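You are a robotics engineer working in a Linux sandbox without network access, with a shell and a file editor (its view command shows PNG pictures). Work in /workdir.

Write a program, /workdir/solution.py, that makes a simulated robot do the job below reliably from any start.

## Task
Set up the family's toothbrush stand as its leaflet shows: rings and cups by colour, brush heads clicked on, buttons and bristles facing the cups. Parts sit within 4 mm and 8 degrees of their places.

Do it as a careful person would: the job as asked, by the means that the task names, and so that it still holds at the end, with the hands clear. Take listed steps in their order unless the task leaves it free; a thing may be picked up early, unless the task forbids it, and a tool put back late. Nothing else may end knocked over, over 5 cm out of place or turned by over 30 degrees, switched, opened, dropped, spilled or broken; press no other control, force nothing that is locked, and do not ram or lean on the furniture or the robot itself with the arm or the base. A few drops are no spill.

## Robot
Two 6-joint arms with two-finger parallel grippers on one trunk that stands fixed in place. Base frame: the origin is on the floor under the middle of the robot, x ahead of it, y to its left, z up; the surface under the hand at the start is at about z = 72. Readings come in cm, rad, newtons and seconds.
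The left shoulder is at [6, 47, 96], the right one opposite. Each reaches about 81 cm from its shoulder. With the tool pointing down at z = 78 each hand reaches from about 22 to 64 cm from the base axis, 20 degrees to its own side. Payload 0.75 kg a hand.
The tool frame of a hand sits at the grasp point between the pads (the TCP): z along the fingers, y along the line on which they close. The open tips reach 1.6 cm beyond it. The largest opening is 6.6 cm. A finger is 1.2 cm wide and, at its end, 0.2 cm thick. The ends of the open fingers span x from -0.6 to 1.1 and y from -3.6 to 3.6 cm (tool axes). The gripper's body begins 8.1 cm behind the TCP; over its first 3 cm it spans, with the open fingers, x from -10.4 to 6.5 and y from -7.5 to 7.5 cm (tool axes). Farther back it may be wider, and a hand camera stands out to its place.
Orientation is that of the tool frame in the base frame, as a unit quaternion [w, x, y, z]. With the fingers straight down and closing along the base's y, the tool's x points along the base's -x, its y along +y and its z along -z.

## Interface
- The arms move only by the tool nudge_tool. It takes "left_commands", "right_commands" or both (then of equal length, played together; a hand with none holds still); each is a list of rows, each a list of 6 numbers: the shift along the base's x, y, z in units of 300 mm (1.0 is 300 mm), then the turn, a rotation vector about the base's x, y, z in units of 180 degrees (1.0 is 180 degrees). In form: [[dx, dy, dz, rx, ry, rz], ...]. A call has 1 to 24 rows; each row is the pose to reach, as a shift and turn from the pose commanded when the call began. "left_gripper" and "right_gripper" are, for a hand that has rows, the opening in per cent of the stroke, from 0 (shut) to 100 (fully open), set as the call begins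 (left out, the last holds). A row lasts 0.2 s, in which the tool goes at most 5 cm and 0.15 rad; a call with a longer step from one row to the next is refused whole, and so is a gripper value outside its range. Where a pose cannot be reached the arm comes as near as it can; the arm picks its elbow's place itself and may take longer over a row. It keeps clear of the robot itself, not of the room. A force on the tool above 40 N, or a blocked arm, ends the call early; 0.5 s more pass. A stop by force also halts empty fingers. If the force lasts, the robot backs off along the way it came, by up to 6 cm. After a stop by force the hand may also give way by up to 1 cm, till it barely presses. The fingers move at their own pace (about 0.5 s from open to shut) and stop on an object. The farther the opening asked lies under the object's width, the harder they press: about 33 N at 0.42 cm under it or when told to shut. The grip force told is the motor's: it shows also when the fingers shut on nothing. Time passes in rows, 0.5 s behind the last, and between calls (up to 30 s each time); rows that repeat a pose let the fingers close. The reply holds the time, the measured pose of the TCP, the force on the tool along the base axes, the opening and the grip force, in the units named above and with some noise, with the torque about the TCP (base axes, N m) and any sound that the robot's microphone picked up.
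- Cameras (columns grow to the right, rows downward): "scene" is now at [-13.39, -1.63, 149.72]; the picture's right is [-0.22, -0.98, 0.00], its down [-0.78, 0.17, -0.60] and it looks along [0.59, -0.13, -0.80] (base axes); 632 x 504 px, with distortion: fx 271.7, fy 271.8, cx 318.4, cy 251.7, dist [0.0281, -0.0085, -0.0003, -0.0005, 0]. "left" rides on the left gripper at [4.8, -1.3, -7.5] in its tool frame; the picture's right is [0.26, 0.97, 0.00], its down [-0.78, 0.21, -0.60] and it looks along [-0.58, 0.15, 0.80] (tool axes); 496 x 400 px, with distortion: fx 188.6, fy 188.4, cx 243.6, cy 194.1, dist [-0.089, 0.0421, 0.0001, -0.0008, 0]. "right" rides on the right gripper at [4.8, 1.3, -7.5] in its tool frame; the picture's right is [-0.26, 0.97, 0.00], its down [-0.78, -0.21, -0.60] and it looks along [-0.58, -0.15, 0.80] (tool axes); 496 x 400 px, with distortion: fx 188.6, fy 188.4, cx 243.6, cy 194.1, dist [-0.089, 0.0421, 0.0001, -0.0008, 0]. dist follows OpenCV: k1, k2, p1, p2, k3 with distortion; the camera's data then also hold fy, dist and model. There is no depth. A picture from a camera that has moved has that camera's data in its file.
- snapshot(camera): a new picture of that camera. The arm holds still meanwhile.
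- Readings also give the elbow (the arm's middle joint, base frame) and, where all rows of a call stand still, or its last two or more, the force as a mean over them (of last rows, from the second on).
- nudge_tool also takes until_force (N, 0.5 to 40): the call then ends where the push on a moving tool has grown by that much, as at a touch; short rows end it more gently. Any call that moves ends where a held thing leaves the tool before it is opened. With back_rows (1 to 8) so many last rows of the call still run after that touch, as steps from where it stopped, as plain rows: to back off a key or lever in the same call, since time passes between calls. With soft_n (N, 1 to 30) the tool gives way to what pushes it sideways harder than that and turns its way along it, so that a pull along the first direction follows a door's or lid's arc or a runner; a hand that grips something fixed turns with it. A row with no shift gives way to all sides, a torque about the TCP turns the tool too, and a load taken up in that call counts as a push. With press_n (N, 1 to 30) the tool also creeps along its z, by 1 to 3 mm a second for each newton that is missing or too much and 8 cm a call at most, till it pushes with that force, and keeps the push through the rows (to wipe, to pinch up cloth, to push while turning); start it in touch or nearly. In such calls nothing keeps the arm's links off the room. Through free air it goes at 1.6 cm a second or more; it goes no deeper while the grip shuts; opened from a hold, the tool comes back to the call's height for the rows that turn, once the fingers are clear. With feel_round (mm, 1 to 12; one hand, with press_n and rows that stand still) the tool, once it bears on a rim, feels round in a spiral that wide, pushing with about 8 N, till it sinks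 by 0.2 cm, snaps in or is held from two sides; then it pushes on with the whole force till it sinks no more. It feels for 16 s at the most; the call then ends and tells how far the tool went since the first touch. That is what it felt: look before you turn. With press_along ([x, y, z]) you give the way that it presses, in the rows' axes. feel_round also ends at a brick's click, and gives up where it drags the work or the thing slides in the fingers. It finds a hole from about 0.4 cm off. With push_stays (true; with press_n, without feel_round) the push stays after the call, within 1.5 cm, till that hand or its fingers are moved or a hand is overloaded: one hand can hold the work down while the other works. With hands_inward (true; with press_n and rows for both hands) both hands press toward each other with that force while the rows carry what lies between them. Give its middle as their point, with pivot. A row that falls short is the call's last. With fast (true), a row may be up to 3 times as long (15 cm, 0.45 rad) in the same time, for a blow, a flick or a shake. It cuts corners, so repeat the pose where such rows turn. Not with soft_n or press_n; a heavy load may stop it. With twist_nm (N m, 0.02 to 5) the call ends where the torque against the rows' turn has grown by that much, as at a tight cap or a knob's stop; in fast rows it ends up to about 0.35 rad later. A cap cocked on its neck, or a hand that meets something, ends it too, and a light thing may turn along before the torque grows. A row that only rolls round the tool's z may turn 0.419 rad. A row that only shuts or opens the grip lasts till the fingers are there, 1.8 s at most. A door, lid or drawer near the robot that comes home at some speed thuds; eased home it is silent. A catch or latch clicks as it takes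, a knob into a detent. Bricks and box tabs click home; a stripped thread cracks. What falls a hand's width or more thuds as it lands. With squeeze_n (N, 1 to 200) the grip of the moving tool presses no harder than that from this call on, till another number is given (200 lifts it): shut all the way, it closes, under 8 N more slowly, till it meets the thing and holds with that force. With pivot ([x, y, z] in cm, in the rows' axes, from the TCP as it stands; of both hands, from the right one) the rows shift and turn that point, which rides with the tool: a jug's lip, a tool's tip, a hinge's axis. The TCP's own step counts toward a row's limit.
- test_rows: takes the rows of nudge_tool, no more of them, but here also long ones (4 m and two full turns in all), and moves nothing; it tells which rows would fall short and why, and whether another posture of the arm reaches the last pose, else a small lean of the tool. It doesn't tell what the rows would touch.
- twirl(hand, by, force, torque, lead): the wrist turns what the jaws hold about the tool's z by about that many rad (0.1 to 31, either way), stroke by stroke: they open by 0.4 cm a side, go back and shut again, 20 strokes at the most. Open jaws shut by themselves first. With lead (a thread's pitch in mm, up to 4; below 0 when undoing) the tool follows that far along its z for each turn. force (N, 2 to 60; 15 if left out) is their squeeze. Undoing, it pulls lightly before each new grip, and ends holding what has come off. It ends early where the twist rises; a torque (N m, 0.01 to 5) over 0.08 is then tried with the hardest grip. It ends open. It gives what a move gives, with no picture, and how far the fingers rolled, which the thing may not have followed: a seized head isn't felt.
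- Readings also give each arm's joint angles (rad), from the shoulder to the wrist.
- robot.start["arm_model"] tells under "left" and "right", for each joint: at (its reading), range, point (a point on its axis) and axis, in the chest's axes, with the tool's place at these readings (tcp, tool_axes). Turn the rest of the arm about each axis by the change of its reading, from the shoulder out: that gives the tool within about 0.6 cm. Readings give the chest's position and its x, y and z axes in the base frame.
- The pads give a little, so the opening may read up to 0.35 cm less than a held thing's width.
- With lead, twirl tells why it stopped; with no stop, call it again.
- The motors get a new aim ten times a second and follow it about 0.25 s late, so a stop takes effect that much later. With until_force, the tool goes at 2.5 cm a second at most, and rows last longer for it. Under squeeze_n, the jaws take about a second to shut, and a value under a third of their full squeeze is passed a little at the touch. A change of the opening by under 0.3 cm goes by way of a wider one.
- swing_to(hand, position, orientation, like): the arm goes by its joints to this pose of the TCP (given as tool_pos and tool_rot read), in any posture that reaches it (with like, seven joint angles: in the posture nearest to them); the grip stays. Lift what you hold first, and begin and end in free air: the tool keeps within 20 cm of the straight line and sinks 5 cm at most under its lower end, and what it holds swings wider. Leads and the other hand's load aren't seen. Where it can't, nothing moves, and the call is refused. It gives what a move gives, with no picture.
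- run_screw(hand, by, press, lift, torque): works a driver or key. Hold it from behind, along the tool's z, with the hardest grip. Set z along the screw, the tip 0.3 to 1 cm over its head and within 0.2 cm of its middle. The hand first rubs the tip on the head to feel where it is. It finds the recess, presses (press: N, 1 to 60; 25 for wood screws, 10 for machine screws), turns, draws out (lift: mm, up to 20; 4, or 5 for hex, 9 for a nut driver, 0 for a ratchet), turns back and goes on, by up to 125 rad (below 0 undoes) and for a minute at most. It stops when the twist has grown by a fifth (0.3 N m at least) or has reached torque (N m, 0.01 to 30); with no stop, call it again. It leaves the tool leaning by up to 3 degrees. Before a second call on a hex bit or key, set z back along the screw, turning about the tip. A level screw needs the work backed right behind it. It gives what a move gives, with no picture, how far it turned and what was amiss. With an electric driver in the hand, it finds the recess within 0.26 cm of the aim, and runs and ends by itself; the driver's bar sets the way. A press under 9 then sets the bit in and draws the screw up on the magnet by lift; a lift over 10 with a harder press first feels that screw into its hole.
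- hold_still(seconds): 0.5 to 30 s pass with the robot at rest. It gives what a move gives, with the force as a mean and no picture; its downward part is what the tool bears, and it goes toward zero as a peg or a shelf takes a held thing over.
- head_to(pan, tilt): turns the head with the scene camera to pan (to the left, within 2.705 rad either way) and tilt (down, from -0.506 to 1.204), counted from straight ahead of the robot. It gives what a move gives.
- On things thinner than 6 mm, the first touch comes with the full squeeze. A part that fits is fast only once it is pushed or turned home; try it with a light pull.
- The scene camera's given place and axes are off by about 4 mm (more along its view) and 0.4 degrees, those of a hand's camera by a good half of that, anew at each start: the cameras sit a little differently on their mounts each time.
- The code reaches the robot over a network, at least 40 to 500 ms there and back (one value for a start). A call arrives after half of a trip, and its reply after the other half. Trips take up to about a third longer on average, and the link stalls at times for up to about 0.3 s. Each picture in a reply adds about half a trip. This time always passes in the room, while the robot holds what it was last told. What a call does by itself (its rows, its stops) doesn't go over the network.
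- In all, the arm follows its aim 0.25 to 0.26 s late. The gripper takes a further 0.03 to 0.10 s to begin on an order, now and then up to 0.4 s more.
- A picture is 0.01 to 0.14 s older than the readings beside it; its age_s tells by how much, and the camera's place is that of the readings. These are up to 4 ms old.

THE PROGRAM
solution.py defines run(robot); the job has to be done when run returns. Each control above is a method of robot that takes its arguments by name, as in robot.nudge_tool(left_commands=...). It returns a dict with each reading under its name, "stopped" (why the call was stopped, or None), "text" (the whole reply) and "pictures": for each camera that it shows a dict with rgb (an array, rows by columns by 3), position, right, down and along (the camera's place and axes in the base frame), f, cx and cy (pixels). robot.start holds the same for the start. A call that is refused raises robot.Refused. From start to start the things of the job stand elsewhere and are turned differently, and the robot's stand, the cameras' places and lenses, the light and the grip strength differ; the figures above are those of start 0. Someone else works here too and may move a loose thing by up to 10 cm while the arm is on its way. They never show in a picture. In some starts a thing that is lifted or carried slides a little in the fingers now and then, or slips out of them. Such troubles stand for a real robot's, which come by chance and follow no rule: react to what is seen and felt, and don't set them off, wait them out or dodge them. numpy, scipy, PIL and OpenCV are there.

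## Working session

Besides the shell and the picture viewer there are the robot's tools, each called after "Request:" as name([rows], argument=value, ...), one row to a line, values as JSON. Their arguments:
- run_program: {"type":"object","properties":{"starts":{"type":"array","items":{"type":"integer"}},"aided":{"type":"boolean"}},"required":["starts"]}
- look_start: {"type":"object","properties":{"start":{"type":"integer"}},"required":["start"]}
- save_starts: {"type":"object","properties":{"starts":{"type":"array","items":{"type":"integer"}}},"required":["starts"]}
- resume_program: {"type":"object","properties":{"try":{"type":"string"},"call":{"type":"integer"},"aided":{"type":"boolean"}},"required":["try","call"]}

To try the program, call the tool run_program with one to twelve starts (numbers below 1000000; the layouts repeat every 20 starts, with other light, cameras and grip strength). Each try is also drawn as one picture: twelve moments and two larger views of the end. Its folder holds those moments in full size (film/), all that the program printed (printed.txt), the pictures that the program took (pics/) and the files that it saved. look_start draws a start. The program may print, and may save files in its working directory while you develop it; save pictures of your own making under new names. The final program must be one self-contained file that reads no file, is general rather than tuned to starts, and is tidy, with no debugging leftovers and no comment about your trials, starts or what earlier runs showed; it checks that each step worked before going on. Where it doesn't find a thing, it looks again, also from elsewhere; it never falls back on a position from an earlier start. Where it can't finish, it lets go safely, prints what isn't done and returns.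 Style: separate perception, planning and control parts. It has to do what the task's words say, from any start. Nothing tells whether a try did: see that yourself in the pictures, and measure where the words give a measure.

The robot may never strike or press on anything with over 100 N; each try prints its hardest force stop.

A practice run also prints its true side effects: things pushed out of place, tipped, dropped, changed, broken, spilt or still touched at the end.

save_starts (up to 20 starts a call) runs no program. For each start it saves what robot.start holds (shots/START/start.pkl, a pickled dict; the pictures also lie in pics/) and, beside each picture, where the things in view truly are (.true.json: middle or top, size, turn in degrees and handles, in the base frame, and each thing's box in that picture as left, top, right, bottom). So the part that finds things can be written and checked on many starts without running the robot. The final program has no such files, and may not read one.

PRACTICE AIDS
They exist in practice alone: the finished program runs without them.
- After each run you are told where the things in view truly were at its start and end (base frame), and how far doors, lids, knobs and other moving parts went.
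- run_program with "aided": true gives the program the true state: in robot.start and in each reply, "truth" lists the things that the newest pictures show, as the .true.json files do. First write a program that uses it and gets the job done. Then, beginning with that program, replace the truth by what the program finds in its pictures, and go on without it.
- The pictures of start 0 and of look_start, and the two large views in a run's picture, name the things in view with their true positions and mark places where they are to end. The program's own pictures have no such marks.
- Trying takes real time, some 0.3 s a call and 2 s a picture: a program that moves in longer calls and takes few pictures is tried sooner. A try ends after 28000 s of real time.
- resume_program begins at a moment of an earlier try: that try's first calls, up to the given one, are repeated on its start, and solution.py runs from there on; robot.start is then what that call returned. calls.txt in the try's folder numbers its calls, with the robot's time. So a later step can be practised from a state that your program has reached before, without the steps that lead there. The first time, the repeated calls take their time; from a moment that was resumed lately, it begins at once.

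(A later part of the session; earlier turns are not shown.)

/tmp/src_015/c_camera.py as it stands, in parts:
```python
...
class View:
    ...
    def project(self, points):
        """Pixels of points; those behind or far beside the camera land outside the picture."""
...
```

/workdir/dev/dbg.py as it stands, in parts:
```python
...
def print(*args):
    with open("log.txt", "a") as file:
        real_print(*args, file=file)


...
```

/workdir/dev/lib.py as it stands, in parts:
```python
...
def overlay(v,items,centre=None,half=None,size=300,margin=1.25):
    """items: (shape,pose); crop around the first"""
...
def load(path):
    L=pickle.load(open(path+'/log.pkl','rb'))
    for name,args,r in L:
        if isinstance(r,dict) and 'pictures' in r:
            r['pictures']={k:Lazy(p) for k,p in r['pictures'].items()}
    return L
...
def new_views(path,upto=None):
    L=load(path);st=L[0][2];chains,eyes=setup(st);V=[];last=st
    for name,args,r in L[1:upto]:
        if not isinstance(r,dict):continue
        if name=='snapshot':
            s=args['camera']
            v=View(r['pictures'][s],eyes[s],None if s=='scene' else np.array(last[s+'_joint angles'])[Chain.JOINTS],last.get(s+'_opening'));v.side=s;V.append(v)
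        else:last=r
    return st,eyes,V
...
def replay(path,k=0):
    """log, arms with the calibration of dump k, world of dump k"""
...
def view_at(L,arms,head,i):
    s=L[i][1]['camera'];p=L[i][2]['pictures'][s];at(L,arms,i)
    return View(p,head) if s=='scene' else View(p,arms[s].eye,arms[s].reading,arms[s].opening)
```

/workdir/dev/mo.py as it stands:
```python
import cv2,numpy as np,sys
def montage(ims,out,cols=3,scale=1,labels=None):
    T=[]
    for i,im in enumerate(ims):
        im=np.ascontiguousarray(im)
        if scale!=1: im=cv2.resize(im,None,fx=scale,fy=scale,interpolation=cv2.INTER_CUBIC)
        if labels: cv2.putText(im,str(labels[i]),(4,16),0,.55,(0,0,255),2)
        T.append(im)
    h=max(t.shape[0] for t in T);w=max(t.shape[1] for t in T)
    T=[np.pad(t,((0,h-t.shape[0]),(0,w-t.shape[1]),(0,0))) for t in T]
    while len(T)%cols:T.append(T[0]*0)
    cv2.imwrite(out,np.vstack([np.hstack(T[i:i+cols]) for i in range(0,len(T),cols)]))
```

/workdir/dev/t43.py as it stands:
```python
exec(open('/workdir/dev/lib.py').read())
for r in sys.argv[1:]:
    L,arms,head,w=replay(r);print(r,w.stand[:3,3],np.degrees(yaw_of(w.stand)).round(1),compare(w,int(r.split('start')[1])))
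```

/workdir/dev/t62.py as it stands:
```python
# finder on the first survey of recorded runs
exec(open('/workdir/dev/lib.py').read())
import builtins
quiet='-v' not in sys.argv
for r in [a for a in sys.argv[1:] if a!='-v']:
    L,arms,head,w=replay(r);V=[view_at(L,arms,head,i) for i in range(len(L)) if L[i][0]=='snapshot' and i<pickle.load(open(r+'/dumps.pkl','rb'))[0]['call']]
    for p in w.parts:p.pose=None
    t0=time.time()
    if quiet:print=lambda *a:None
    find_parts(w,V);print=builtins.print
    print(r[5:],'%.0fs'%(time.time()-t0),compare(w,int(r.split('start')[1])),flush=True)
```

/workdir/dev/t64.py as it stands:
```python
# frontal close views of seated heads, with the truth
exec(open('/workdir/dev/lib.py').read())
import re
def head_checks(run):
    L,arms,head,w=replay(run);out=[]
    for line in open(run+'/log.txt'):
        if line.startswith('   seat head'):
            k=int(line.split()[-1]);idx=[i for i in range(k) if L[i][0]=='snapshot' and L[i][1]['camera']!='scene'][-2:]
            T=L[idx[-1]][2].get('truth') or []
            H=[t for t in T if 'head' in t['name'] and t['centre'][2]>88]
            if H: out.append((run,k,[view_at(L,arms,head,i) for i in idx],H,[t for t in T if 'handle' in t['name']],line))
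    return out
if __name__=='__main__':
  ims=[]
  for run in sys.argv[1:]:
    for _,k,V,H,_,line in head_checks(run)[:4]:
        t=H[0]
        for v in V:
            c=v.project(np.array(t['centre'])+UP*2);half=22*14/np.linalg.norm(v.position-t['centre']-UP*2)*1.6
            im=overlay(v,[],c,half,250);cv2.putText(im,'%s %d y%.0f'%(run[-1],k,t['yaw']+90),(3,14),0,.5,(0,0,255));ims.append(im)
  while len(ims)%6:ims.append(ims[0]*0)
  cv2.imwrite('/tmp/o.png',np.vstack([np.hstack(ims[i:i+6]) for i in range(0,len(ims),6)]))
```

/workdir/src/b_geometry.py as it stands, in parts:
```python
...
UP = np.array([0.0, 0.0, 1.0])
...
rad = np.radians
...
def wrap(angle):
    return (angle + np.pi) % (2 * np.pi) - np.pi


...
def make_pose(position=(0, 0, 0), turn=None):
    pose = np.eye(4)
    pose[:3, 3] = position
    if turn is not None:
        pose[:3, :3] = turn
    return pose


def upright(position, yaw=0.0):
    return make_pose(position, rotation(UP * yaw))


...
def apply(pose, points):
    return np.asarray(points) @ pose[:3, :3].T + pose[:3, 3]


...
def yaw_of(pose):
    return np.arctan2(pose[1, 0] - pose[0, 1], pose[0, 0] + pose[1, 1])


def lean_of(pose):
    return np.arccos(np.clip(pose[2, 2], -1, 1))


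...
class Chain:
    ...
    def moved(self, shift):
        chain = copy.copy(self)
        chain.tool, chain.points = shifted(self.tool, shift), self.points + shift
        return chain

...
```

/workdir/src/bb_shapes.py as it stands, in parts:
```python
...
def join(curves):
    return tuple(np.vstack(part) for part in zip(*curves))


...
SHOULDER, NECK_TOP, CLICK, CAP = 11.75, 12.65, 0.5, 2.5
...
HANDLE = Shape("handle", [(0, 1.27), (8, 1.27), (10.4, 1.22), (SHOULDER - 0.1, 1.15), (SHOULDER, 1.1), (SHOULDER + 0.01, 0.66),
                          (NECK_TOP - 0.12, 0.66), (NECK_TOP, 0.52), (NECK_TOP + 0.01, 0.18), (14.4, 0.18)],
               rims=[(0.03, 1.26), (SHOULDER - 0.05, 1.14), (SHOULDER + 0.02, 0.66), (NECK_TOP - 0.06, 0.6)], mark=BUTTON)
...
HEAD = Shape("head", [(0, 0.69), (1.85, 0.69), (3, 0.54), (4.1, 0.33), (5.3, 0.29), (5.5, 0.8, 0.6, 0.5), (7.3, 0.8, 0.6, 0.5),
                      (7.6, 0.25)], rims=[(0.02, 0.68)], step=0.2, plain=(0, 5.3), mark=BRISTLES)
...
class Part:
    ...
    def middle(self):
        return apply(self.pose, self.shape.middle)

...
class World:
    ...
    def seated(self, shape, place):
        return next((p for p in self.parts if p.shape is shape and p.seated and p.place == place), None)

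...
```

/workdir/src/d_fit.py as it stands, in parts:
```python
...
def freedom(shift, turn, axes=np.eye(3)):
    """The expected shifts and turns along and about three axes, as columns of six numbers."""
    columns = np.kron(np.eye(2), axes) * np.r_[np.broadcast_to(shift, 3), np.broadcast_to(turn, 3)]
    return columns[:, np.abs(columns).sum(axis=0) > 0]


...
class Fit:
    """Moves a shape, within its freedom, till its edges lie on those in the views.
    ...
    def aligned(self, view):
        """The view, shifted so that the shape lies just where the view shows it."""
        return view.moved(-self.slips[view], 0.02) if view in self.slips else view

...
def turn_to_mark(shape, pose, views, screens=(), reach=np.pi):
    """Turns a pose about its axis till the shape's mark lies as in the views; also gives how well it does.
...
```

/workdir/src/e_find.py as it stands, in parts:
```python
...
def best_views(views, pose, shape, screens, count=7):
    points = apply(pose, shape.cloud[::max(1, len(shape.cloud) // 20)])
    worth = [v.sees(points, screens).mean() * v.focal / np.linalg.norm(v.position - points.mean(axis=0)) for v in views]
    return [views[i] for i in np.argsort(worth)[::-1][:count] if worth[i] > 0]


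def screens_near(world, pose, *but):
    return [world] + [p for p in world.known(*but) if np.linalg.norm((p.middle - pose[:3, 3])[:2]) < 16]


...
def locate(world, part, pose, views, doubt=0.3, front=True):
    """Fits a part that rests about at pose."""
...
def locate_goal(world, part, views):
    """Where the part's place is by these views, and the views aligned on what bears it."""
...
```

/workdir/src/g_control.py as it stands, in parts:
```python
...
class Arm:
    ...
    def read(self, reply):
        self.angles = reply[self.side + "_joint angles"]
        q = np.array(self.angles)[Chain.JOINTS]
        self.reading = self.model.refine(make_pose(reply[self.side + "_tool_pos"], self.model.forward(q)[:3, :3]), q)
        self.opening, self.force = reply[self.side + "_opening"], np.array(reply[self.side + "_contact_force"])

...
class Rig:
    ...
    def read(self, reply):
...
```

Request:
run_program(starts=[4,11,13,14,25,46])

```text
start 4: the program ran to its end; ended at 149 s after 75 calls; force stops 0; side effects: none; picture: runs/018_start4/film.png
truly, at the start (base frame, cm): toothbrush handle middle [57.5, 22.0, 80.1], turned -65.0 degrees; blue name ring middle [28.9, -3.1, 73.3], turned -145.0 degrees; blue rinsing cup middle [41.5, -27.4, 76.8], turned 15.0 degrees; toothbrush handle middle [57.5, -20.5, 80.1], turned -130.0 degrees; pink name ring middle [27.0, 14.8, 72.9], turned 61.0 degrees; pink rinsing cup middle [31.3, 26.1, 76.8], turned -42.0 degrees; toothbrush handle middle [52.0, 27.2, 80.1], turned -105.0 degrees; green name ring middle [27.5, -10.6, 73.1], turned 26.0 degrees; green rinsing cup middle [42.8, 29.3, 76.8], turned 13.0 degrees; toothbrush handle middle [52.0, -25.2, 80.1], turned -35.0 degrees; yellow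 name ring middle [28.6, 5.8, 73.3], turned -89.0 degrees; yellow rinsing cup middle [33.0, -16.5, 76.8], turned -90.0 degrees; orange toothpaste tube middle [40.6, -17.4, 79.2], turned -149.0 degrees; brush head middle [38.3, 11.6, 76.7], turned -120.0 degrees; brush head middle [38.3, 4.4, 76.7], turned -70.0 degrees; brush head middle [38.4, -2.7, 76.7], turned -40.0 degrees
truly, at the end (base frame, cm): toothbrush handle middle [57.5, 22.0, 80.1], turned -65.0 degrees; blue name ring middle [28.9, -3.1, 73.3], turned -145.0 degrees; blue rinsing cup middle [41.5, -27.4, 76.8], turned 15.0 degrees; toothbrush handle middle [57.5, -20.5, 80.1], turned -130.0 degrees; pink name ring middle [27.0, 14.8, 72.9], turned 61.0 degrees; pink rinsing cup middle [31.3, 26.1, 76.8], turned -42.0 degrees; toothbrush handle middle [52.0, 27.2, 80.1], turned -105.0 degrees; green name ring middle [27.5, -10.6, 73.1], turned 26.0 degrees; green rinsing cup middle [42.8, 29.3, 76.8], turned 13.0 degrees; toothbrush handle middle [52.0, -25.2, 80.1], turned -35.0 degrees; yellow name ring middle [28.6, 5.8, 73.3], turned -89.0 degrees; yellow rinsing cup middle [33.0, -16.5, 76.8], turned -90.0 degrees; orange toothpaste tube middle [40.6, -17.4, 79.2], turned -149.0 degrees; brush head middle [38.3, 11.6, 76.7], turned -120.0 degrees; brush head middle [38.3, 4.4, 76.7], turned -70.0 degrees; brush head middle [38.4, -2.7, 76.7], turned -40.0 degrees

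start 11: the program ran to its end; ended at 160 s after 78 calls; force stops 0; side effects: none; picture: runs/018_start11/film.png
truly, at the start (base frame, cm): toothbrush handle middle [57.5, 32.0, 80.1], turned -65.0 degrees; blue name ring middle [34.1, 6.7, 73.3], turned -26.0 degrees; blue rinsing cup middle [45.3, -24.9, 74.6], turned 158.0 degrees; toothbrush handle middle [57.5, -10.5, 80.1], turned -130.0 degrees; pink name ring middle [28.1, 20.7, 73.3], turned 52.0 degrees; pink rinsing cup middle [28.7, 28.9, 76.8], turned 143.0 degrees; toothbrush handle middle [52.0, 37.2, 80.1], turned -105.0 degrees; green name ring middle [34.0, 1.3, 73.3], turned 163.0 degrees; green rinsing cup middle [39.9, 34.1, 76.8], turned 5.0 degrees; toothbrush handle middle [52.0, -15.2, 80.1], turned -35.0 degrees; yellow name ring middle [26.8, 9.0, 72.4], turned 128.0 degrees; yellow rinsing cup middle [31.7, -9.3, 76.8], turned 1.0 degrees; orange toothpaste tube middle [37.5, -28.8, 78.3], turned 159.0 degrees; brush head middle [38.3, 21.6, 76.7], turned -120.0 degrees; brush head middle [38.3, 14.4, 76.7], turned -70.0 degrees; brush head middle [38.4, 7.3, 76.7], turned -40.0 degrees
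truly, at the end (base frame, cm): toothbrush handle middle [57.5, 32.0, 80.1], turned -65.0 degrees; blue rinsing cup middle [45.3, -24.9, 74.6], turned 158.0 degrees; toothbrush handle middle [57.5, -10.5, 80.1], turned -130.0 degrees; pink name ring middle [28.1, 20.7, 73.3], turned 52.0 degrees; pink rinsing cup middle [28.7, 28.9, 76.8], turned 143.0 degrees; toothbrush handle middle [52.0, 37.2, 80.1], turned -105.0 degrees; green name ring middle [34.0, 1.3, 73.3], turned 163.0 degrees; green rinsing cup middle [39.9, 34.1, 76.8], turned 5.0 degrees; toothbrush handle middle [52.0, -15.2, 80.1], turned -35.0 degrees; yellow name ring middle [26.8, 9.0, 72.4], turned 128.0 degrees; yellow rinsing cup middle [31.7, -9.3, 76.8], turned 1.0 degrees; orange toothpaste tube middle [37.5, -28.8, 78.3], turned 159.0 degrees; brush head middle [38.3, 21.6, 76.7], turned -120.0 degrees; brush head middle [38.3, 14.4, 76.7], turned -70.0 degrees; brush head middle [38.4, 7.3, 76.7], turned -40.0 degrees; brush head middle [38.3, 0.5, 76.7], turned -100.0 degrees

start 13: the program ran to its end; ended at 143 s after 67 calls; force stops 0; side effects: none; picture: runs/018_start13/film.png
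truly, at the start (base frame, cm): toothbrush handle middle [57.5, 32.0, 80.1], turned -65.0 degrees; blue name ring middle [32.3, 2.6, 73.3], turned 87.0 degrees; blue rinsing cup middle [44.2, -24.6, 74.6], turned -174.0 degrees; toothbrush handle middle [57.5, -10.5, 80.1], turned -130.0 degrees; pink name ring middle [28.6, 19.8, 73.3], turned 163.0 degrees; pink rinsing cup middle [30.8, 28.8, 76.8], turned -79.0 degrees; toothbrush handle middle [52.0, 37.2, 80.1], turned -105.0 degrees; green name ring middle [26.8, -2.3, 72.4], turned 11.0 degrees; green rinsing cup middle [43.9, 38.5, 76.8], turned -125.0 degrees; toothbrush handle middle [52.0, -15.2, 80.1], turned -35.0 degrees; yellow name ring middle [31.5, 14.0, 73.3], turned -90.0 degrees; yellow rinsing cup middle [33.0, -6.5, 76.8], turned -90.0 degrees; orange toothpaste tube middle [35.9, -14.3, 79.2], turned 108.0 degrees; brush head middle [38.3, 21.6, 76.7], turned -120.0 degrees; brush head middle [38.3, 14.4, 76.7], turned -70.0 degrees; brush head middle [38.4, 7.3, 76.7], turned -40.0 degrees
truly, at the end (base frame, cm): toothbrush handle middle [57.5, 32.0, 80.1], turned -65.0 degrees; blue name ring middle [32.3, 2.6, 73.3], turned 87.0 degrees; blue rinsing cup middle [44.2, -24.6, 74.6], turned -174.0 degrees; toothbrush handle middle [57.5, -10.5, 80.1], turned -130.0 degrees; pink name ring middle [28.6, 19.8, 73.3], turned 163.0 degrees; pink rinsing cup middle [30.8, 28.8, 76.8], turned -79.0 degrees; toothbrush handle middle [52.0, 37.2, 80.1], turned -105.0 degrees; green name ring middle [26.8, -2.3, 72.4], turned 11.0 degrees; green rinsing cup middle [43.9, 38.5, 76.8], turned -125.0 degrees; toothbrush handle middle [52.0, -15.2, 80.1], turned -35.0 degrees; yellow name ring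 middle [31.5, 14.0, 73.3], turned -90.0 degrees; yellow rinsing cup middle [33.0, -6.5, 76.8], turned -90.0 degrees; orange toothpaste tube middle [35.9, -14.3, 79.2], turned 108.0 degrees; brush head middle [38.3, 14.4, 76.7], turned -70.0 degrees; brush head middle [38.4, 7.3, 76.7], turned -40.0 degrees; brush head middle [38.3, 0.5, 76.7], turned -100.0 degrees

start 14: the program ran to its end; ended at 203 s after 97 calls; force stops 0; side effects: none; picture: runs/018_start14/film.png
truly, at the start (base frame, cm): toothbrush handle middle [57.5, 27.0, 80.1], turned -65.0 degrees; blue name ring middle [25.8, 5.9, 72.4], turned 81.0 degrees; blue rinsing cup middle [41.5, -15.5, 76.8], turned 125.0 degrees; toothbrush handle middle [57.5, -15.5, 80.1], turned -130.0 degrees; pink name ring middle [26.4, 17.3, 72.4], turned -145.0 degrees; pink rinsing cup middle [32.5, 23.5, 76.8], turned -90.0 degrees; toothbrush handle middle [52.0, 32.2, 80.1], turned -105.0 degrees; green name ring middle [34.7, -2.2, 73.3], turned 175.0 degrees; green rinsing cup middle [42.0, 27.9, 76.8], turned -33.0 degrees; toothbrush handle middle [52.0, -20.2, 80.1], turned -35.0 degrees; yellow name ring middle [33.2, 10.8, 73.3], turned -177.0 degrees; yellow rinsing cup middle [32.7, -9.4, 76.8], turned 176.0 degrees; orange toothpaste tube middle [71.5, -19.8, 73.0], turned 89.0 degrees; brush head middle [38.3, 16.6, 76.7], turned -120.0 degrees; brush head middle [38.3, 9.4, 76.7], turned -70.0 degrees; brush head middle [38.4, 2.3, 76.7], turned -40.0 degrees
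truly, at the end (base frame, cm): toothbrush handle middle [57.5, 27.0, 80.1], turned -65.0 degrees; blue name ring middle [25.8, 5.9, 72.4], turned 81.0 degrees; blue rinsing cup middle [41.5, -15.5, 76.8], turned 125.0 degrees; toothbrush handle middle [57.5, -15.5, 80.1], turned -130.0 degrees; pink name ring middle [26.4, 17.3, 72.4], turned -145.0 degrees; pink rinsing cup middle [32.5, 23.5, 76.8], turned -90.0 degrees; toothbrush handle middle [52.0, 32.2, 80.1], turned -105.0 degrees; green name ring middle [34.7, -2.2, 73.3], turned 175.0 degrees; green rinsing cup middle [42.0, 27.9, 76.8], turned -33.0 degrees; toothbrush handle middle [52.0, -20.2, 80.1], turned -35.0 degrees; yellow name ring middle [33.2, 10.8, 73.3], turned -177.0 degrees; yellow rinsing cup middle [32.7, -9.4, 76.8], turned 176.0 degrees; orange toothpaste tube middle [71.5, -19.8, 73.0], turned 89.0 degrees; brush head middle [38.3, 9.4, 76.7], turned -70.0 degrees; brush head middle [38.4, 2.3, 76.7], turned -40.0 degrees; brush head middle [38.3, -4.4, 76.7], turned -100.0 degrees

start 25: the program ran to its end; ended at 170 s after 78 calls; force stops 0; side effects: none; picture: runs/018_start25/film.png
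truly, at the start (base frame, cm): toothbrush handle middle [62.5, 12.0, 80.1], turned -65.0 degrees; blue name ring middle [31.6, -12.7, 72.4], turned 71.0 degrees; blue rinsing cup middle [54.0, -47.0, 75.9], turned -64.0 degrees; toothbrush handle middle [62.5, -30.5, 80.1], turned -130.0 degrees; pink name ring middle [33.6, 2.9, 73.3], turned -159.0 degrees; pink rinsing cup middle [35.3, 13.4, 76.8], turned 124.0 degrees; toothbrush handle middle [57.0, 17.2, 80.1], turned -105.0 degrees; green name ring middle [39.0, -16.1, 73.3], turned -104.0 degrees; green rinsing cup middle [46.5, 15.5, 76.8], turned -90.0 degrees; toothbrush handle middle [57.0, -35.2, 80.1], turned -35.0 degrees; yellow name ring middle [30.9, -3.5, 72.4], turned -123.0 degrees; yellow rinsing cup middle [34.7, -24.1, 76.8], turned -10.0 degrees; orange toothpaste tube middle [48.9, -30.8, 79.2], turned 107.0 degrees; brush head middle [43.3, 1.6, 76.7], turned -120.0 degrees; brush head middle [43.3, -5.6, 76.7], turned -70.0 degrees; brush head middle [43.4, -12.7, 76.7], turned -40.0 degrees
truly, at the end (base frame, cm): toothbrush handle middle [62.5, 12.0, 80.1], turned -65.0 degrees; blue name ring middle [31.6, -12.7, 72.4], turned 71.0 degrees; blue rinsing cup middle [54.0, -47.0, 75.9], turned -64.0 degrees; toothbrush handle middle [62.5, -30.5, 80.1], turned -130.0 degrees; pink name ring middle [33.6, 2.9, 73.3], turned -159.0 degrees; pink rinsing cup middle [35.3, 13.4, 76.8], turned 124.0 degrees; toothbrush handle middle [57.0, 17.2, 80.1], turned -105.0 degrees; green name ring middle [39.0, -16.1, 73.3], turned -104.0 degrees; green rinsing cup middle [46.5, 15.5, 76.8], turned -90.0 degrees; toothbrush handle middle [57.0, -35.2, 80.1], turned -35.0 degrees; yellow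 name ring middle [30.9, -3.5, 72.4], turned -123.0 degrees; yellow rinsing cup middle [34.7, -24.1, 76.8], turned -10.0 degrees; orange toothpaste tube middle [48.9, -30.8, 79.2], turned 107.0 degrees; brush head middle [43.3, 1.6, 76.7], turned -120.0 degrees; brush head middle [43.3, -5.6, 76.7], turned -70.0 degrees; brush head middle [43.4, -12.7, 76.7], turned -40.0 degrees

start 46: the program ran to its end; ended at 227 s after 99 calls; force stops 0; side effects: none; picture: runs/018_start46/film.png
truly, at the start (base frame, cm): toothbrush handle middle [57.5, 32.0, 80.1], turned -65.0 degrees; blue name ring middle [26.4, 5.2, 72.4], turned 82.0 degrees; blue rinsing cup middle [47.4, -25.3, 75.9], turned 143.0 degrees; toothbrush handle middle [57.5, -10.5, 80.1], turned -130.0 degrees; pink name ring middle [26.6, 16.2, 72.4], turned -123.0 degrees; pink rinsing cup middle [32.3, 30.6, 76.8], turned 66.0 degrees; toothbrush handle middle [52.0, 37.2, 80.1], turned -105.0 degrees; green name ring middle [33.1, 1.8, 73.3], turned -134.0 degrees; green rinsing cup middle [44.7, 33.6, 76.8], turned 28.0 degrees; toothbrush handle middle [52.0, -15.2, 80.1], turned -35.0 degrees; yellow name ring middle [34.3, 14.2, 73.3], turned -3.0 degrees; yellow rinsing cup middle [30.6, -5.0, 76.8], turned 17.0 degrees; orange toothpaste tube middle [43.2, -6.0, 79.2], turned 92.0 degrees; brush head middle [38.3, 21.6, 76.7], turned -120.0 degrees; brush head middle [38.3, 14.4, 76.7], turned -70.0 degrees; brush head middle [38.4, 7.3, 76.7], turned -40.0 degrees
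truly, at the end (base frame, cm): toothbrush handle middle [57.5, 32.0, 80.1], turned -65.0 degrees; blue name ring middle [26.4, 5.2, 72.4], turned 82.0 degrees; blue rinsing cup middle [47.4, -25.3, 75.9], turned 143.0 degrees; toothbrush handle middle [57.5, -10.5, 80.1], turned -130.0 degrees; pink name ring middle [26.6, 16.2, 72.4], turned -123.0 degrees; pink rinsing cup middle [32.3, 30.6, 76.8], turned 66.0 degrees; toothbrush handle middle [52.0, 37.2, 80.1], turned -105.0 degrees; green name ring middle [33.1, 1.8, 73.3], turned -134.0 degrees; green rinsing cup middle [44.7, 33.6, 76.8], turned 28.0 degrees; toothbrush handle middle [52.0, -15.2, 80.1], turned -35.0 degrees; yellow name ring middle [34.3, 14.2, 73.3], turned -3.0 degrees; yellow rinsing cup middle [30.6, -5.0, 76.8], turned 17.0 degrees; orange toothpaste tube middle [43.2, -6.0, 79.2], turned 92.0 degrees; brush head middle [38.3, 21.6, 76.7], turned -120.0 degrees; brush head middle [38.3, 14.4, 76.7], turned -70.0 degrees; brush head middle [38.4, 7.3, 76.7], turned -40.0 degrees
```

```bash
cd /workdir; export OMP_NUM_THREADS=1; for r in runs/018_*; do echo $r $(grep "VIEW\|NONE\|Error" $r/log.txt | awk '{printf "%s%s:%s/%s%s ", substr($1,1,1),$2,$3,$4,substr($5,1,1)}'); done; python3 dev/t43.py runs/018_*
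```

```text
runs/018_start11 N10:-14/10 N10:0/10 N10:14/10 V10:14/14l N10:0/14 V10:-14/14l N11:-14/10 N11:0/10 N11:14/10 V11:14/14l V11:0/14l V11:-14/14l V9:-14/10r N9:0/10 N9:14/10 V9:14/14r V9:0/14r V9:-14/14r V8:-14/10r N8:0/10 N8:14/10 V8:14/14r V8:0/14r V8:-14/14r
runs/018_start13 N10:-14/10 N10:0/10 N10:14/10 V10:14/14l N10:0/14 V10:-14/14l N8:-14/10 N8:0/10 N8:14/10 V8:14/14l V8:0/14l V8:-14/14l N11:-14/10 N11:0/10 N11:14/10 V11:14/14l V11:0/14l V11:-14/14l N9:-14/10 N9:0/10 N9:14/10 V9:14/14l V9:0/14l V9:-14/14l
runs/018_start14 N8:-14/10 N8:0/10 V8:14/10l V8:14/14l V8:0/14l V8:-14/14l V9:-14/10l V9:0/10l V9:14/10l V9:14/14l V9:0/14l V9:-14/14l V10:-14/10l V10:0/10l N10:14/10 V10:14/14r V10:0/14r V10:-14/14r V11:-14/10l V11:0/10l V11:14/10l V11:14/14l V11:0/14l V11:-14/14l
runs/018_start25 N8:-14/10 N8:0/10 V8:14/10l V8:14/14l V8:0/14l V8:-14/14l N10:-14/10 N10:0/10 N10:14/10 V10:14/14r V10:0/14r V10:-14/14r N11:-14/10 N11:0/10 N11:14/10 V11:14/14r V11:0/14r V11:-14/14r N9:-14/10 N9:0/10 N9:14/10 V9:14/14r V9:0/14r V9:-14/14r
runs/018_start4 N8:-14/10 N8:0/10 N8:14/10 V8:14/14l V8:0/14l V8:-14/14l N9:-14/10 N9:0/10 N9:14/10 V9:14/14l V9:0/14l V9:-14/14l N11:-14/10 N11:0/10 N11:14/10 V11:14/14r V11:0/14r V11:-14/14r N10:-14/10 N10:0/10 N10:14/10 V10:14/14r V10:0/14r V10:-14/14r
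runs/018_start46 N10:-14/10 N10:0/10 N10:14/10 V10:14/14l N10:0/14 V10:-14/14l N9:-14/10 V9:0/10l V9:14/10l V9:14/14l V9:0/14l V9:-14/14l V11:-14/10r V11:0/10r V11:14/10l V11:14/14l V11:0/14l V11:-14/14l V8:-14/10r V8:0/10r N8:14/10 V8:14/14r V8:0/14r V8:-14/14r
runs/018_start11 [56.987 11.601 75.434] 0.6 ha(-5 6 1 y-2) riB(-3 4 2) cuB(1 3 2 L86) ha(-1 5 2 y1) riP(-4 3 1 L6) cuP(-4 3 1) ha(-5 6 1 y-2) riG(-2 4 2) cuG(-4 4 0) ha(-0 5 2 y1) riY(-3 3 2) cuY(-1 3 1) tuO(1 4 2 y1) he(-4 4 2 y-5) he(-4 5 2 y-5) he(-3 5 2 y-2)
runs/018_start13 [57.349 10.534 75.463] -0.0 ha(1 -5 3 y-2) riB(1 -4 3) cuB(-0 -5 1 L86) ha(-0 -4 2 y0) riP(1 -4 5 L5) cuP(1 -4 3) ha(1 -5 3 y-1) riG(-0 -4 2 L5) cuG(1 -4 3) ha(-0 -4 1 y-1) riY(1 -4 3) cuY(0 -4 2) tuO(-1 -3 3 y-0) he(0 -4 3 y-3) he(0 -4 3 y4) he(-0 -4 3 y-2)
runs/018_start14 [57.736  6.319 75.191] 0.3 ha(4 3 -1 y-1) riB(5 2 -0) cuB(5 2 -1) ha(5 2 -0 y1) riP(4 3 -0) cuP(5 3 -1) ha(4 3 -1 y-2) riG(5 2 -0) cuG(4 3 -2) ha(5 2 0 y-1) riY(4 3 -0) cuY(5 2 -2) tuO(6 3 1 y-5 L98) he(4 3 -0 y-5) he(4 3 -1 y-6) he(4 2 -0 y2)
runs/018_start25 [62.383 -9.158 75.432] -0.1 ha(1 -1 3 y-2) riB(2 -1 1) cuB(1 -1 2) ha(0 -1 2 y-0) riP(1 -1 2) cuP(1 -1 3) ha(1 -1 3 y-3) riG(2 0 0) cuG(1 -1 2) ha(0 -0 1 y1) riY(1 -2 1) cuY(2 0 -1) tuO(1 -0 3 y-1) he(1 -1 2 y-0) he(1 -0 2 y4) he(1 0 1 y-1)
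runs/018_start4 [57.715  1.114 75.377] 0.5 ha(2 2 2 y-1) riB(6 -1 3 L5) blue rinsing cup MISSING ha(5 2 2 y-2) riP(3 -1 0 L14) cuP(2 -1 2) ha(2 1 2 y-1) riG(9 -2 -2 L112) cuG(2 1 1) ha(5 2 1 y-2) riY(4 -0 -1 L16) cuY(6 2 2) tuO(5 2 4 y0) he(3 -0 2 y-8) he(3 0 2 y1) he(4 1 2 y2)
runs/018_start46 [58.318 10.975 75.318] 0.2 ha(10 -0 0 y-2) riB(10 -1 2) cuB(11 -1 0) ha(11 -1 1 y-0) riP(10 -1 1) cuP(10 -0 1) ha(10 0 0 y-1) riG(10 -1 2) cuG(10 0 -0) ha(11 -1 0 y0) riY(10 -0 2) cuY(11 -1 1) tuO(11 -0 2 y-2) he(10 -0 1 y-11) he(9 0 1 y-3) he(10 -0 1 y-5)
```

```bash
cd /workdir; export OMP_NUM_THREADS=1 OPENBLAS_NUM_THREADS=1; cat > dev/heads.py <<'EOF'
exec(open('/workdir/dev/lib.py').read())
import builtins
def head_sets():
    S=[]
    for run in sorted(glob.glob('/workdir/runs/018_*')):
        L,arms,head,w=replay(run);H=sorted([p for p in w.parts if p.shape is HEAD],key=lambda p:-p.middle[1])
        rows=[l.split() for l in open(run+'/log.txt') if l.startswith('VIEW')]
        for p,yaw in zip(H,(-120,-70,-40,-100)):
            V={(int(r[2]),int(r[3])):view_at(L,arms,head,int(r[5])) for r in rows if int(r[1])==w.parts.index(p)}
            S.append(dict(run=run[18:],w=w,p=p,yaw=rad(yaw-90)+yaw_of(w.stand),V=V))
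    return S
EOF
cat > dev/t65.py <<'EOF'
exec(open('/workdir/dev/heads.py').read())
S=head_sets();ims=[]
for keys in ([(-14,14),(14,14)],[(0,14)],[(-14,14)],[(14,14)],[(-14,10),(14,10)],[(0,10)]):
    E=[]
    for s in S:
        V=[s['V'][k] for k in keys if k in s['V']]
        if len(V)==len(keys):
            f=locate(s['w'],s['p'],s['p'].pose,V);E.append((np.degrees(wrap(yaw_of(f.pose)-s['yaw'])),f.mark,f.support))
    E=np.array(E);print(keys,len(E),'mean %.1f sd %.1f'%(E[:,0].mean(),E[:,0].std()),'mark %.2f..%.2f'%(E[:,1].min(),E[:,1].mean()),' '.join('%.0f'%e for e in E[:,0]))
for s in S[::2]:
    for k in ((-14,14),(14,14)):
        v=s['V'][k];f=locate(s['w'],s['p'],s['p'].pose,[v]);c=v.project(apply(f.pose,(0,0,5)))
        ims.append(overlay(f.aligned(v),[(HEAD,f.pose)],c,48,250))
cv2.imwrite('/tmp/o.png',np.vstack([np.hstack(ims[i:i+6]) for i in range(0,len(ims),6)]))
EOF
python3 dev/t65.py
```

```text
[(-14, 14), (14, 14)] 24 mean -0.5 sd 1.0 mark 0.72..0.86 0 -1 -1 -1 -2 -0 -2 1 1 -1 -0 1 -1 -2 0 1 1 -1 -0 -1 -0 -1 -3 -0
[(0, 14)] 21 mean -0.9 sd 1.2 mark 0.58..0.83 -3 -1 -2 1 0 0 -0 -3 -2 -2 1 -1 1 1 -1 -1 -1 -1 -2 -1 -1
[(-14, 14)] 24 mean -1.5 sd 1.5 mark 0.65..0.88 -2 -2 -2 -1 -1 -1 -1 -1 -2 -2 1 1 1 -2 -2 -2 2 -0 -3 -5 -3 -1 -4 -2
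[(14, 14)] 24 mean 0.0 sd 1.6 mark 0.68..0.84 0 -0 -0 1 -2 1 0 0 1 -1 -2 1 -3 -0 1 5 -1 -1 1 1 -1 -1 -2 2
[(-14, 10), (14, 10)] 3 mean -1.2 sd 1.3 mark 0.76..0.81 0 -1 -3
[(0, 10)] 6 mean -0.7 sd 0.9 mark 0.85..0.87 -3 -0 -0 1 -1 -1
```

View /tmp/o.png

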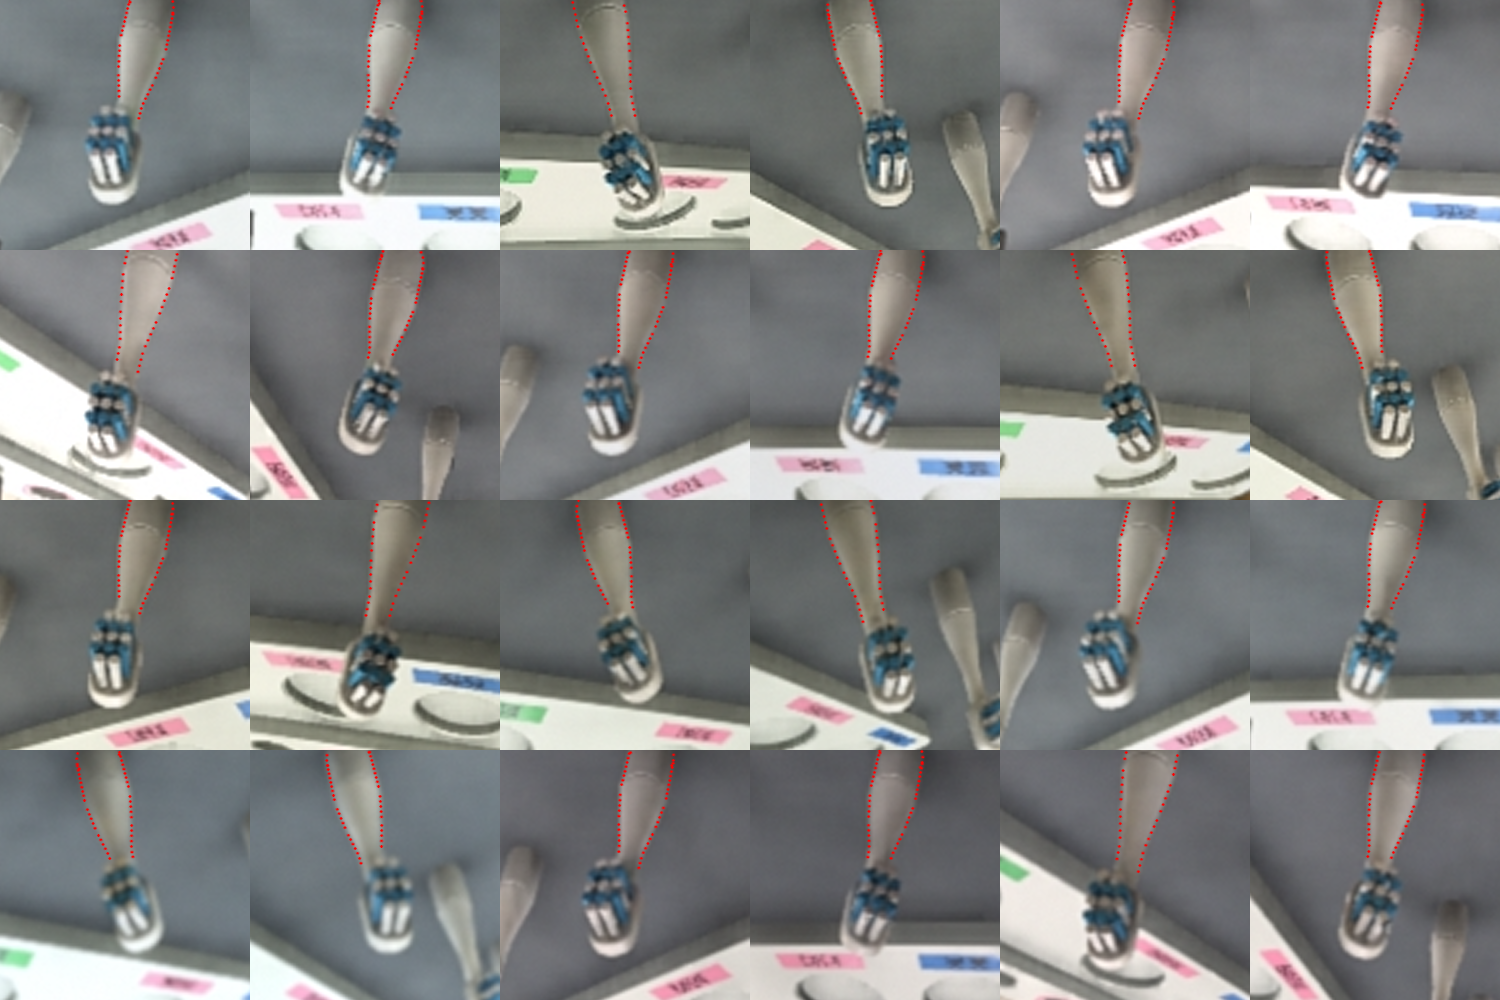

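```bash
cd /workdir; export OMP_NUM_THREADS=1 OPENBLAS_NUM_THREADS=1; cat > dev/t66.py <<'EOF'
exec(open('/workdir/dev/t64.py').read().split("if __name__")[0])
import builtins
for run in ('runs/017_start0','runs/017_start1','runs/017_start7'):
    D=pickle.load(open(run+'/dumps.pkl','rb'))
    for _,k,V,H,HA,line in head_checks(run)[:4]:
        j=max(i for i,d in enumerate(D) if d['call']<k and d['parts'][5][2]);w=replay(run,j)[3]
        t=H[0];p=next((p for p in w.parts if p.shape is HEAD and p.place==1),w.parts[8]);p.place=1;p.clicked=t['centre'][2]<90.3
        p.pose=upright(w.goal(p)[:3,3]+UP*(0 if p.clicked else .4),rad(t['yaw']-90));out=[]
        print=lambda *a:None
        goal,A=locate_goal(w,p,[v.moved(np.zeros(3),.2) for v in V]);sc=screens_near(w,goal,p)
        for lean in (.01,.02,.05):
            f=Fit(HEAD,p.pose,A,freedom(.2,(lean,lean,0)),screens=sc)
            R=[turn_to_mark(HEAD,f.pose@make_pose(UP*dz),[f.aligned(v) for v in A],sc,.5) for dz in np.arange(-.45,.46,.15)]
            pose,m=max(R,key=lambda r:r[1])
            out.append('%.2f: e%+.1f m%.2f z%+.2f L%.1f s%.2f'%(lean,np.degrees(wrap(yaw_of(pose)-yaw_of(p.pose))),m,pose[2,3]-w.seated(HANDLE,1).pose[2,3]-NECK_TOP-(t['centre'][2]-90),np.degrees(lean_of(pose)),f.support))
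        print=builtins.print
        print(run[-1],k,'z%.1f tilt%d'%(t['centre'][2],t['tilt']),' | '.join(out))
EOF
python3 dev/t66.py; python3 dev/t62.py runs/018_start4 -v | grep -v "handle\|head" | cut -c1-150
```

```text
0 163 z90.9 tilt3 0.01: e-1.6 m0.91 z-0.03 L1.7 s0.68 | 0.02: e-0.1 m0.88 z-0.04 L2.1 s0.69 | 0.05: e-0.2 m0.85 z-0.04 L2.3 s0.69
0 198 z90.0 tilt1 0.01: e-0.1 m0.85 z+0.07 L0.2 s0.67 | 0.02: e-0.1 m0.83 z+0.07 L0.4 s0.67 | 0.05: e-0.7 m0.83 z+0.07 L0.4 s0.66
0 220 z90.0 tilt1 0.01: e-1.4 m0.93 z-0.02 L0.3 s0.71 | 0.02: e-1.2 m0.93 z-0.02 L0.3 s0.71 | 0.05: e-1.3 m0.93 z-0.02 L0.3 s0.71
0 311 z90.0 tilt1 0.01: e+0.1 m0.94 z-0.06 L0.4 s0.73 | 0.02: e+0.2 m0.94 z-0.06 L0.4 s0.73 | 0.05: e+0.5 m0.94 z-0.06 L0.4 s0.74
1 166 z91.0 tilt4 0.01: e-3.3 m0.82 z-0.19 L1.6 s0.52 | 0.02: e+1.8 m0.89 z-0.04 L3.4 s0.58 | 0.05: e+2.3 m0.89 z-0.05 L4.5 s0.58
1 209 z90.7 tilt1 0.01: e-2.6 m0.85 z-0.08 L0.7 s0.60 | 0.02: e-10.5 m0.86 z-0.08 L1.5 s0.61 | 0.05: e-14.9 m0.87 z-0.09 L2.4 s0.61
7 199 z91.0 tilt5 0.01: e-4.0 m0.83 z+0.05 L2.1 s0.56 | 0.02: e-0.0 m0.85 z+0.10 L3.5 s0.61 | 0.05: e+3.1 m0.90 z+0.10 L4.3 s0.62
7 224 z91.0 tilt7 0.01: e-3.8 m0.88 z-0.02 L1.3 s0.58 | 0.02: e-3.2 m0.88 z-0.01 L1.7 s0.58 | 0.05: e+0.6 m0.91 z+0.11 L6.4 s0.66
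7 266 z90.1 tilt1 0.01: e+0.6 m0.79 z+0.06 L0.1 s0.66 | 0.02: e+0.4 m0.78 z+0.06 L0.2 s0.66 | 0.05: e+1.6 m0.80 z+0.06 L0.7 s0.66
7 291 z90.1 tilt1 0.01: e+3.0 m0.87 z+0.16 L0.1 s0.65 | 0.02: e+3.0 m0.88 z+0.16 L0.1 s0.65 | 0.05: e+2.9 m0.87 z+0.16 L0.1 s0.65
  cand blue cup 0.35 sup 0.40 mark 0.00 n 1205 [ 42.1 -27.1  73.1]
  cand blue cup 0.22 sup 0.12 mark 0.00 n 1187 [ 80.3 -47.5  72. ]
  cand blue cup 0.20 sup 0.14 mark 0.00 n 1236 [ 79.8 -38.7  72.3]
  cand pink cup 0.46 sup 0.59 mark 0.00 n 1239 [31.5 26.  73.1]
  cand green cup 0.46 sup 0.54 mark 0.00 n 1207 [43.  29.4 73.1]
  cand yellow cup 0.46 sup 0.53 mark 0.00 n 1173 [ 33.5 -16.4  73.1]
  cand orange tube 0.48 sup 0.57 mark 0.00 n 905 [ 41.2 -17.2  73.2]
  cand blue ring 0.72 sup 0.53 mark 0.00 n 576 [29.5 -3.1 73.1]
  cand pink ring 0.66 sup 0.38 mark 0.00 n 572 [27.3 14.8 72.5]
  cand pink ring 0.21 sup 0.23 mark 0.00 n 506 [29.4 28.7 72.2]
  cand pink ring 0.20 sup 0.13 mark 0.00 n 535 [32.8 28.9 72.3]
  cand green ring 0.39 sup 0.33 mark 0.00 n 587 [ 28.1 -10.7  72.6]
  cand green ring 0.35 sup 0.22 mark 0.00 n 587 [ 55.7 -34.2  72.2]
  cand green ring 0.27 sup 0.17 mark 0.00 n 540 [ 55.1 -48.9  72.3]
  cand green ring 0.27 sup 0.15 mark 0.00 n 571 [ 53.5 -46.4  72.2]
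  cand green ring 0.26 sup 0.18 mark 0.00 n 513 [ 67.3 -57.5  72.2]
  cand green ring 0.25 sup 0.13 mark 0.00 n 582 [ 60.3 -34.4  72.2]
  cand yellow ring 0.63 sup 0.39 mark 0.00 n 586 [28.9  5.7 72.8]
  cand yellow ring 0.35 sup 0.16 mark 0.00 n 522 [73.  52.8 72.2]
  cand yellow ring 0.34 sup 0.19 mark 0.00 n 586 [63.  34.9 72.3]
  cand yellow ring 0.29 sup 0.21 mark 0.00 n 586 [55.8 41.3 72.2]
  cand yellow ring 0.28 sup 0.18 mark 0.00 n 548 [54.  49.1 72.1]
  cand yellow ring 0.27 sup 0.17 mark 0.00 n 587 [68.7 38.9 72.2]
  more blue cup 0.35 sup 0.40 mark 0.00 n 1205 lean 1 [ 42.1 -27.1  73.1]
  more blue cup 0.22 sup 0.12 mark 0.00 n 1187 lean 1 [ 80.3 -47.5  72. ]
  more blue cup 0.20 sup 0.14 mark 0.00 n 1236 lean 2 [ 79.8 -38.7  72.3]
  more blue cup 0.27 sup 0.14 mark 0.00 n 1258 lean 83 [ 81.7 -51.   74.4]
  more blue cup 0.23 sup 0.21 mark 0.00 n 1181 lean 81 [ 79.9 -43.2  74. ]
  more blue cup 0.23 sup 0.09 mark 0.00 n 1133 lean 84 [ 41.8 -31.8  74.7]
  more blue cup 0.30 sup 0.13 mark 0.00 n 1119 lean 8 [51.5 13.7 73.8]
  more pink ring 0.66 sup 0.38 mark 0.00 n 572 lean 14 [27.3 14.8 72.5]
  more pink ring 0.21 sup 0.23 mark 0.00 n 520 lean 11 [47.7  5.6 74.1]
  more pink ring 0.21 sup 0.23 mark 0.00 n 506 lean 20 [29.4 28.7 72.2]
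  more pink ring 0.20 sup 0.13 mark 0.00 n 535 lean 15 [32.8 28.9 72.3]
  more pink ring 0.59 sup 0.24 mark 0.00 n 457 lean 99 [26.9 14.9 73.3]
  more pink ring 0.29 sup 0.11 mark 0.00 n 368 lean 96 [31.2 22.5 74.3]
  more pink ring 0.25 sup 0.45 mark 0.00 n 429 lean 85 [47.2  6.3 75.1]
  more pink ring 0.24 sup 0.21 mark 0.00 n 332 lean 103 [29.1 28.9 74.1]
  more pink ring 0.24 sup 0.21 mark 0.00 n 431 lean 76 [32.9 29.6 72.7]
  more green ring 0.39 sup 0.33 mark 0.00 n 587 lean 3 [ 28.1 -10.7  72.6]
  more green ring 0.35 sup 0.22 mark 0.00 n 587 lean 0 [ 55.7 -34.2  72.2]
  more green ring 0.27 sup 0.17 mark 0.00 n 540 lean 0 [ 55.1 -48.9  72.3]
  more green ring 0.27 sup 0.15 mark 0.00 n 571 lean 0 [ 53.5 -46.4  72.2]
  more green ring 0.44 sup 0.28 mark 0.00 n 449 lean 106 [ 27.9 -10.4  73.2]
  more green ring 0.32 sup 0.21 mark 0.00 n 590 lean 74 [ 66.3 -58.   73.4]
  more green ring 0.30 sup 0.37 mark 0.00 n 447 lean 91 [47.3 -4.1 75.4]
  more green ring 0.28 sup 0.09 mark 0.00 n 370 lean 87 [44.4 25.9 74.2]
  more green ring 0.27 sup 0.13 mark 0.00 n 429 lean 87 [44.9 33.2 73.5]
  more green ring 0.26 sup 0.17 mark 0.00 n 425 lean 101 [ 55.4 -34.1  73.5]
  more green ring 0.24 sup 0.21 mark 0.00 n 455 lean 82 [ 53.1 -48.2  73. ]
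  more green ring 0.24 sup 0.13 mark 0.00 n 462 lean 102 [ 60.7 -33.7  73.4]
  more green ring 0.23 sup 0.20 mark 0.00 n 589 lean 82 [ 73.1 -54.2  73.4]
  more green ring 0.23 sup 0.21 mark 0.00 n 427 lean 88 [ 53.3 -43.5  73. ]
  more yellow ring 0.63 sup 0.39 mark 0.00 n 586 lean 16 [28.9  5.7 72.8]
  more yellow ring 0.35 sup 0.16 mark 0.00 n 522 lean 0 [73.  52.8 72.2]
  more yellow ring 0.34 sup 0.19 mark 0.00 n 586 lean 0 [63.  34.9 72.3]
  more yellow ring 0.29 sup 0.21 mark 0.00 n 586 lean 0 [55.8 41.3 72.2]
  more yellow ring 0.58 sup 0.36 mark 0.00 n 465 lean 88 [29.1  5.8 73.6]
  more yellow ring 0.38 sup 0.17 mark 0.00 n 421 lean 89 [74.  52.8 73.2]
  more yellow ring 0.38 sup 0.20 mark 0.00 n 429 lean 96 [52.7 49.  73.4]
  more yellow ring 0.32 sup 0.12 mark 0.00 n 454 lean 97 [60.7 52.9 73.5]
  more yellow ring 0.31 sup 0.10 mark 0.00 n 441 lean 90 [64.8 52.7 73.2]
  more yellow ring 0.30 sup 0.16 mark 0.00 n 494 lean 81 [63.3 34.  73. ]
  more yellow ring 0.29 sup 0.27 mark 0.00 n 442 lean 91 [ 47.5 -11.2  75.3]
  more yellow ring 0.28 sup 0.18 mark 0.00 n 491 lean 92 [69.4 38.1 73.9]
  more yellow ring 0.24 sup 0.12 mark 0.00 n 509 lean 101 [ 34.2 -14.   73.7]
  more yellow ring 0.24 sup 0.26 mark 0.00 n 438 lean 93 [54.4 41.3 73.5]
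018_start4 54s ha(3 1 2 y-1) riB(6 -1 2 L4) blue rinsing cup MISSING ha(5 2 2 y-2) riP(3 -1 0 L14) cuP(2 -1 2) ha(2 1 2 y-1) green name ring MISSING c
```

```bash
cd /workdir; export OMP_NUM_THREADS=1 OPENBLAS_NUM_THREADS=1; cat > dev/t67.py <<'EOF'
exec(open('/workdir/dev/lib.py').read())
r=sys.argv[1];L,arms,head,w=replay(r);V=[view_at(L,arms,head,i) for i in range(len(L)) if L[i][0]=='snapshot' and i<pickle.load(open(r+'/dumps.pkl','rb'))[0]['call']]
print([a.eye.errors for a in arms.values()],head.errors,[a.eye.gain for a in arms.values()])
ims=[]
for name,pos in (('yellow ring',(28.9,5.7,73.1)),('green ring',(28.1,-10.7,72.8)),('blue cup',(42.1,-27.1,73.1))):
    p=next(p for p in w.parts if str(p)==name);pose=upright(pos)
    sc=screens_near(w,pose,p);B=best_views(V,pose,p.shape,sc)
    for v in B:
        im=overlay(v,[(p.shape,pose)],size=210,margin=1.6);cv2.putText(im,'%s%d'%('L' if v.eye is arms['left'].eye else 'R' if v.eye.chain else 'S',V.index(v)),(3,14),0,.5,(0,0,255));ims.append(im)
cv2.imwrite('/tmp/o.png',np.vstack([np.hstack(ims[i:i+7]) for i in range(0,len(ims),7)]))
EOF
python3 dev/t67.py runs/018_start4
```

```text
[array([ 0.074,  0.132, -0.055, -0.002, -0.   , -0.   , -0.02 ,  0.001,  0.005,  0.035,  0.005, -0.022,  0.223, -0.059,  0.463]), array([ 0.094, -0.011, -0.03 , -0.002, -0.   , -0.001, -0.008, -0.002, -0.014,  0.032, -0.009, -0.008, -0.082,  0.08 , -0.35 ])] [ 0.051  0.174 -0.003  0.    -0.004 -0.002] [array([0.988, 0.991, 1.014]), array([0.984, 0.948, 0.943])]
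```

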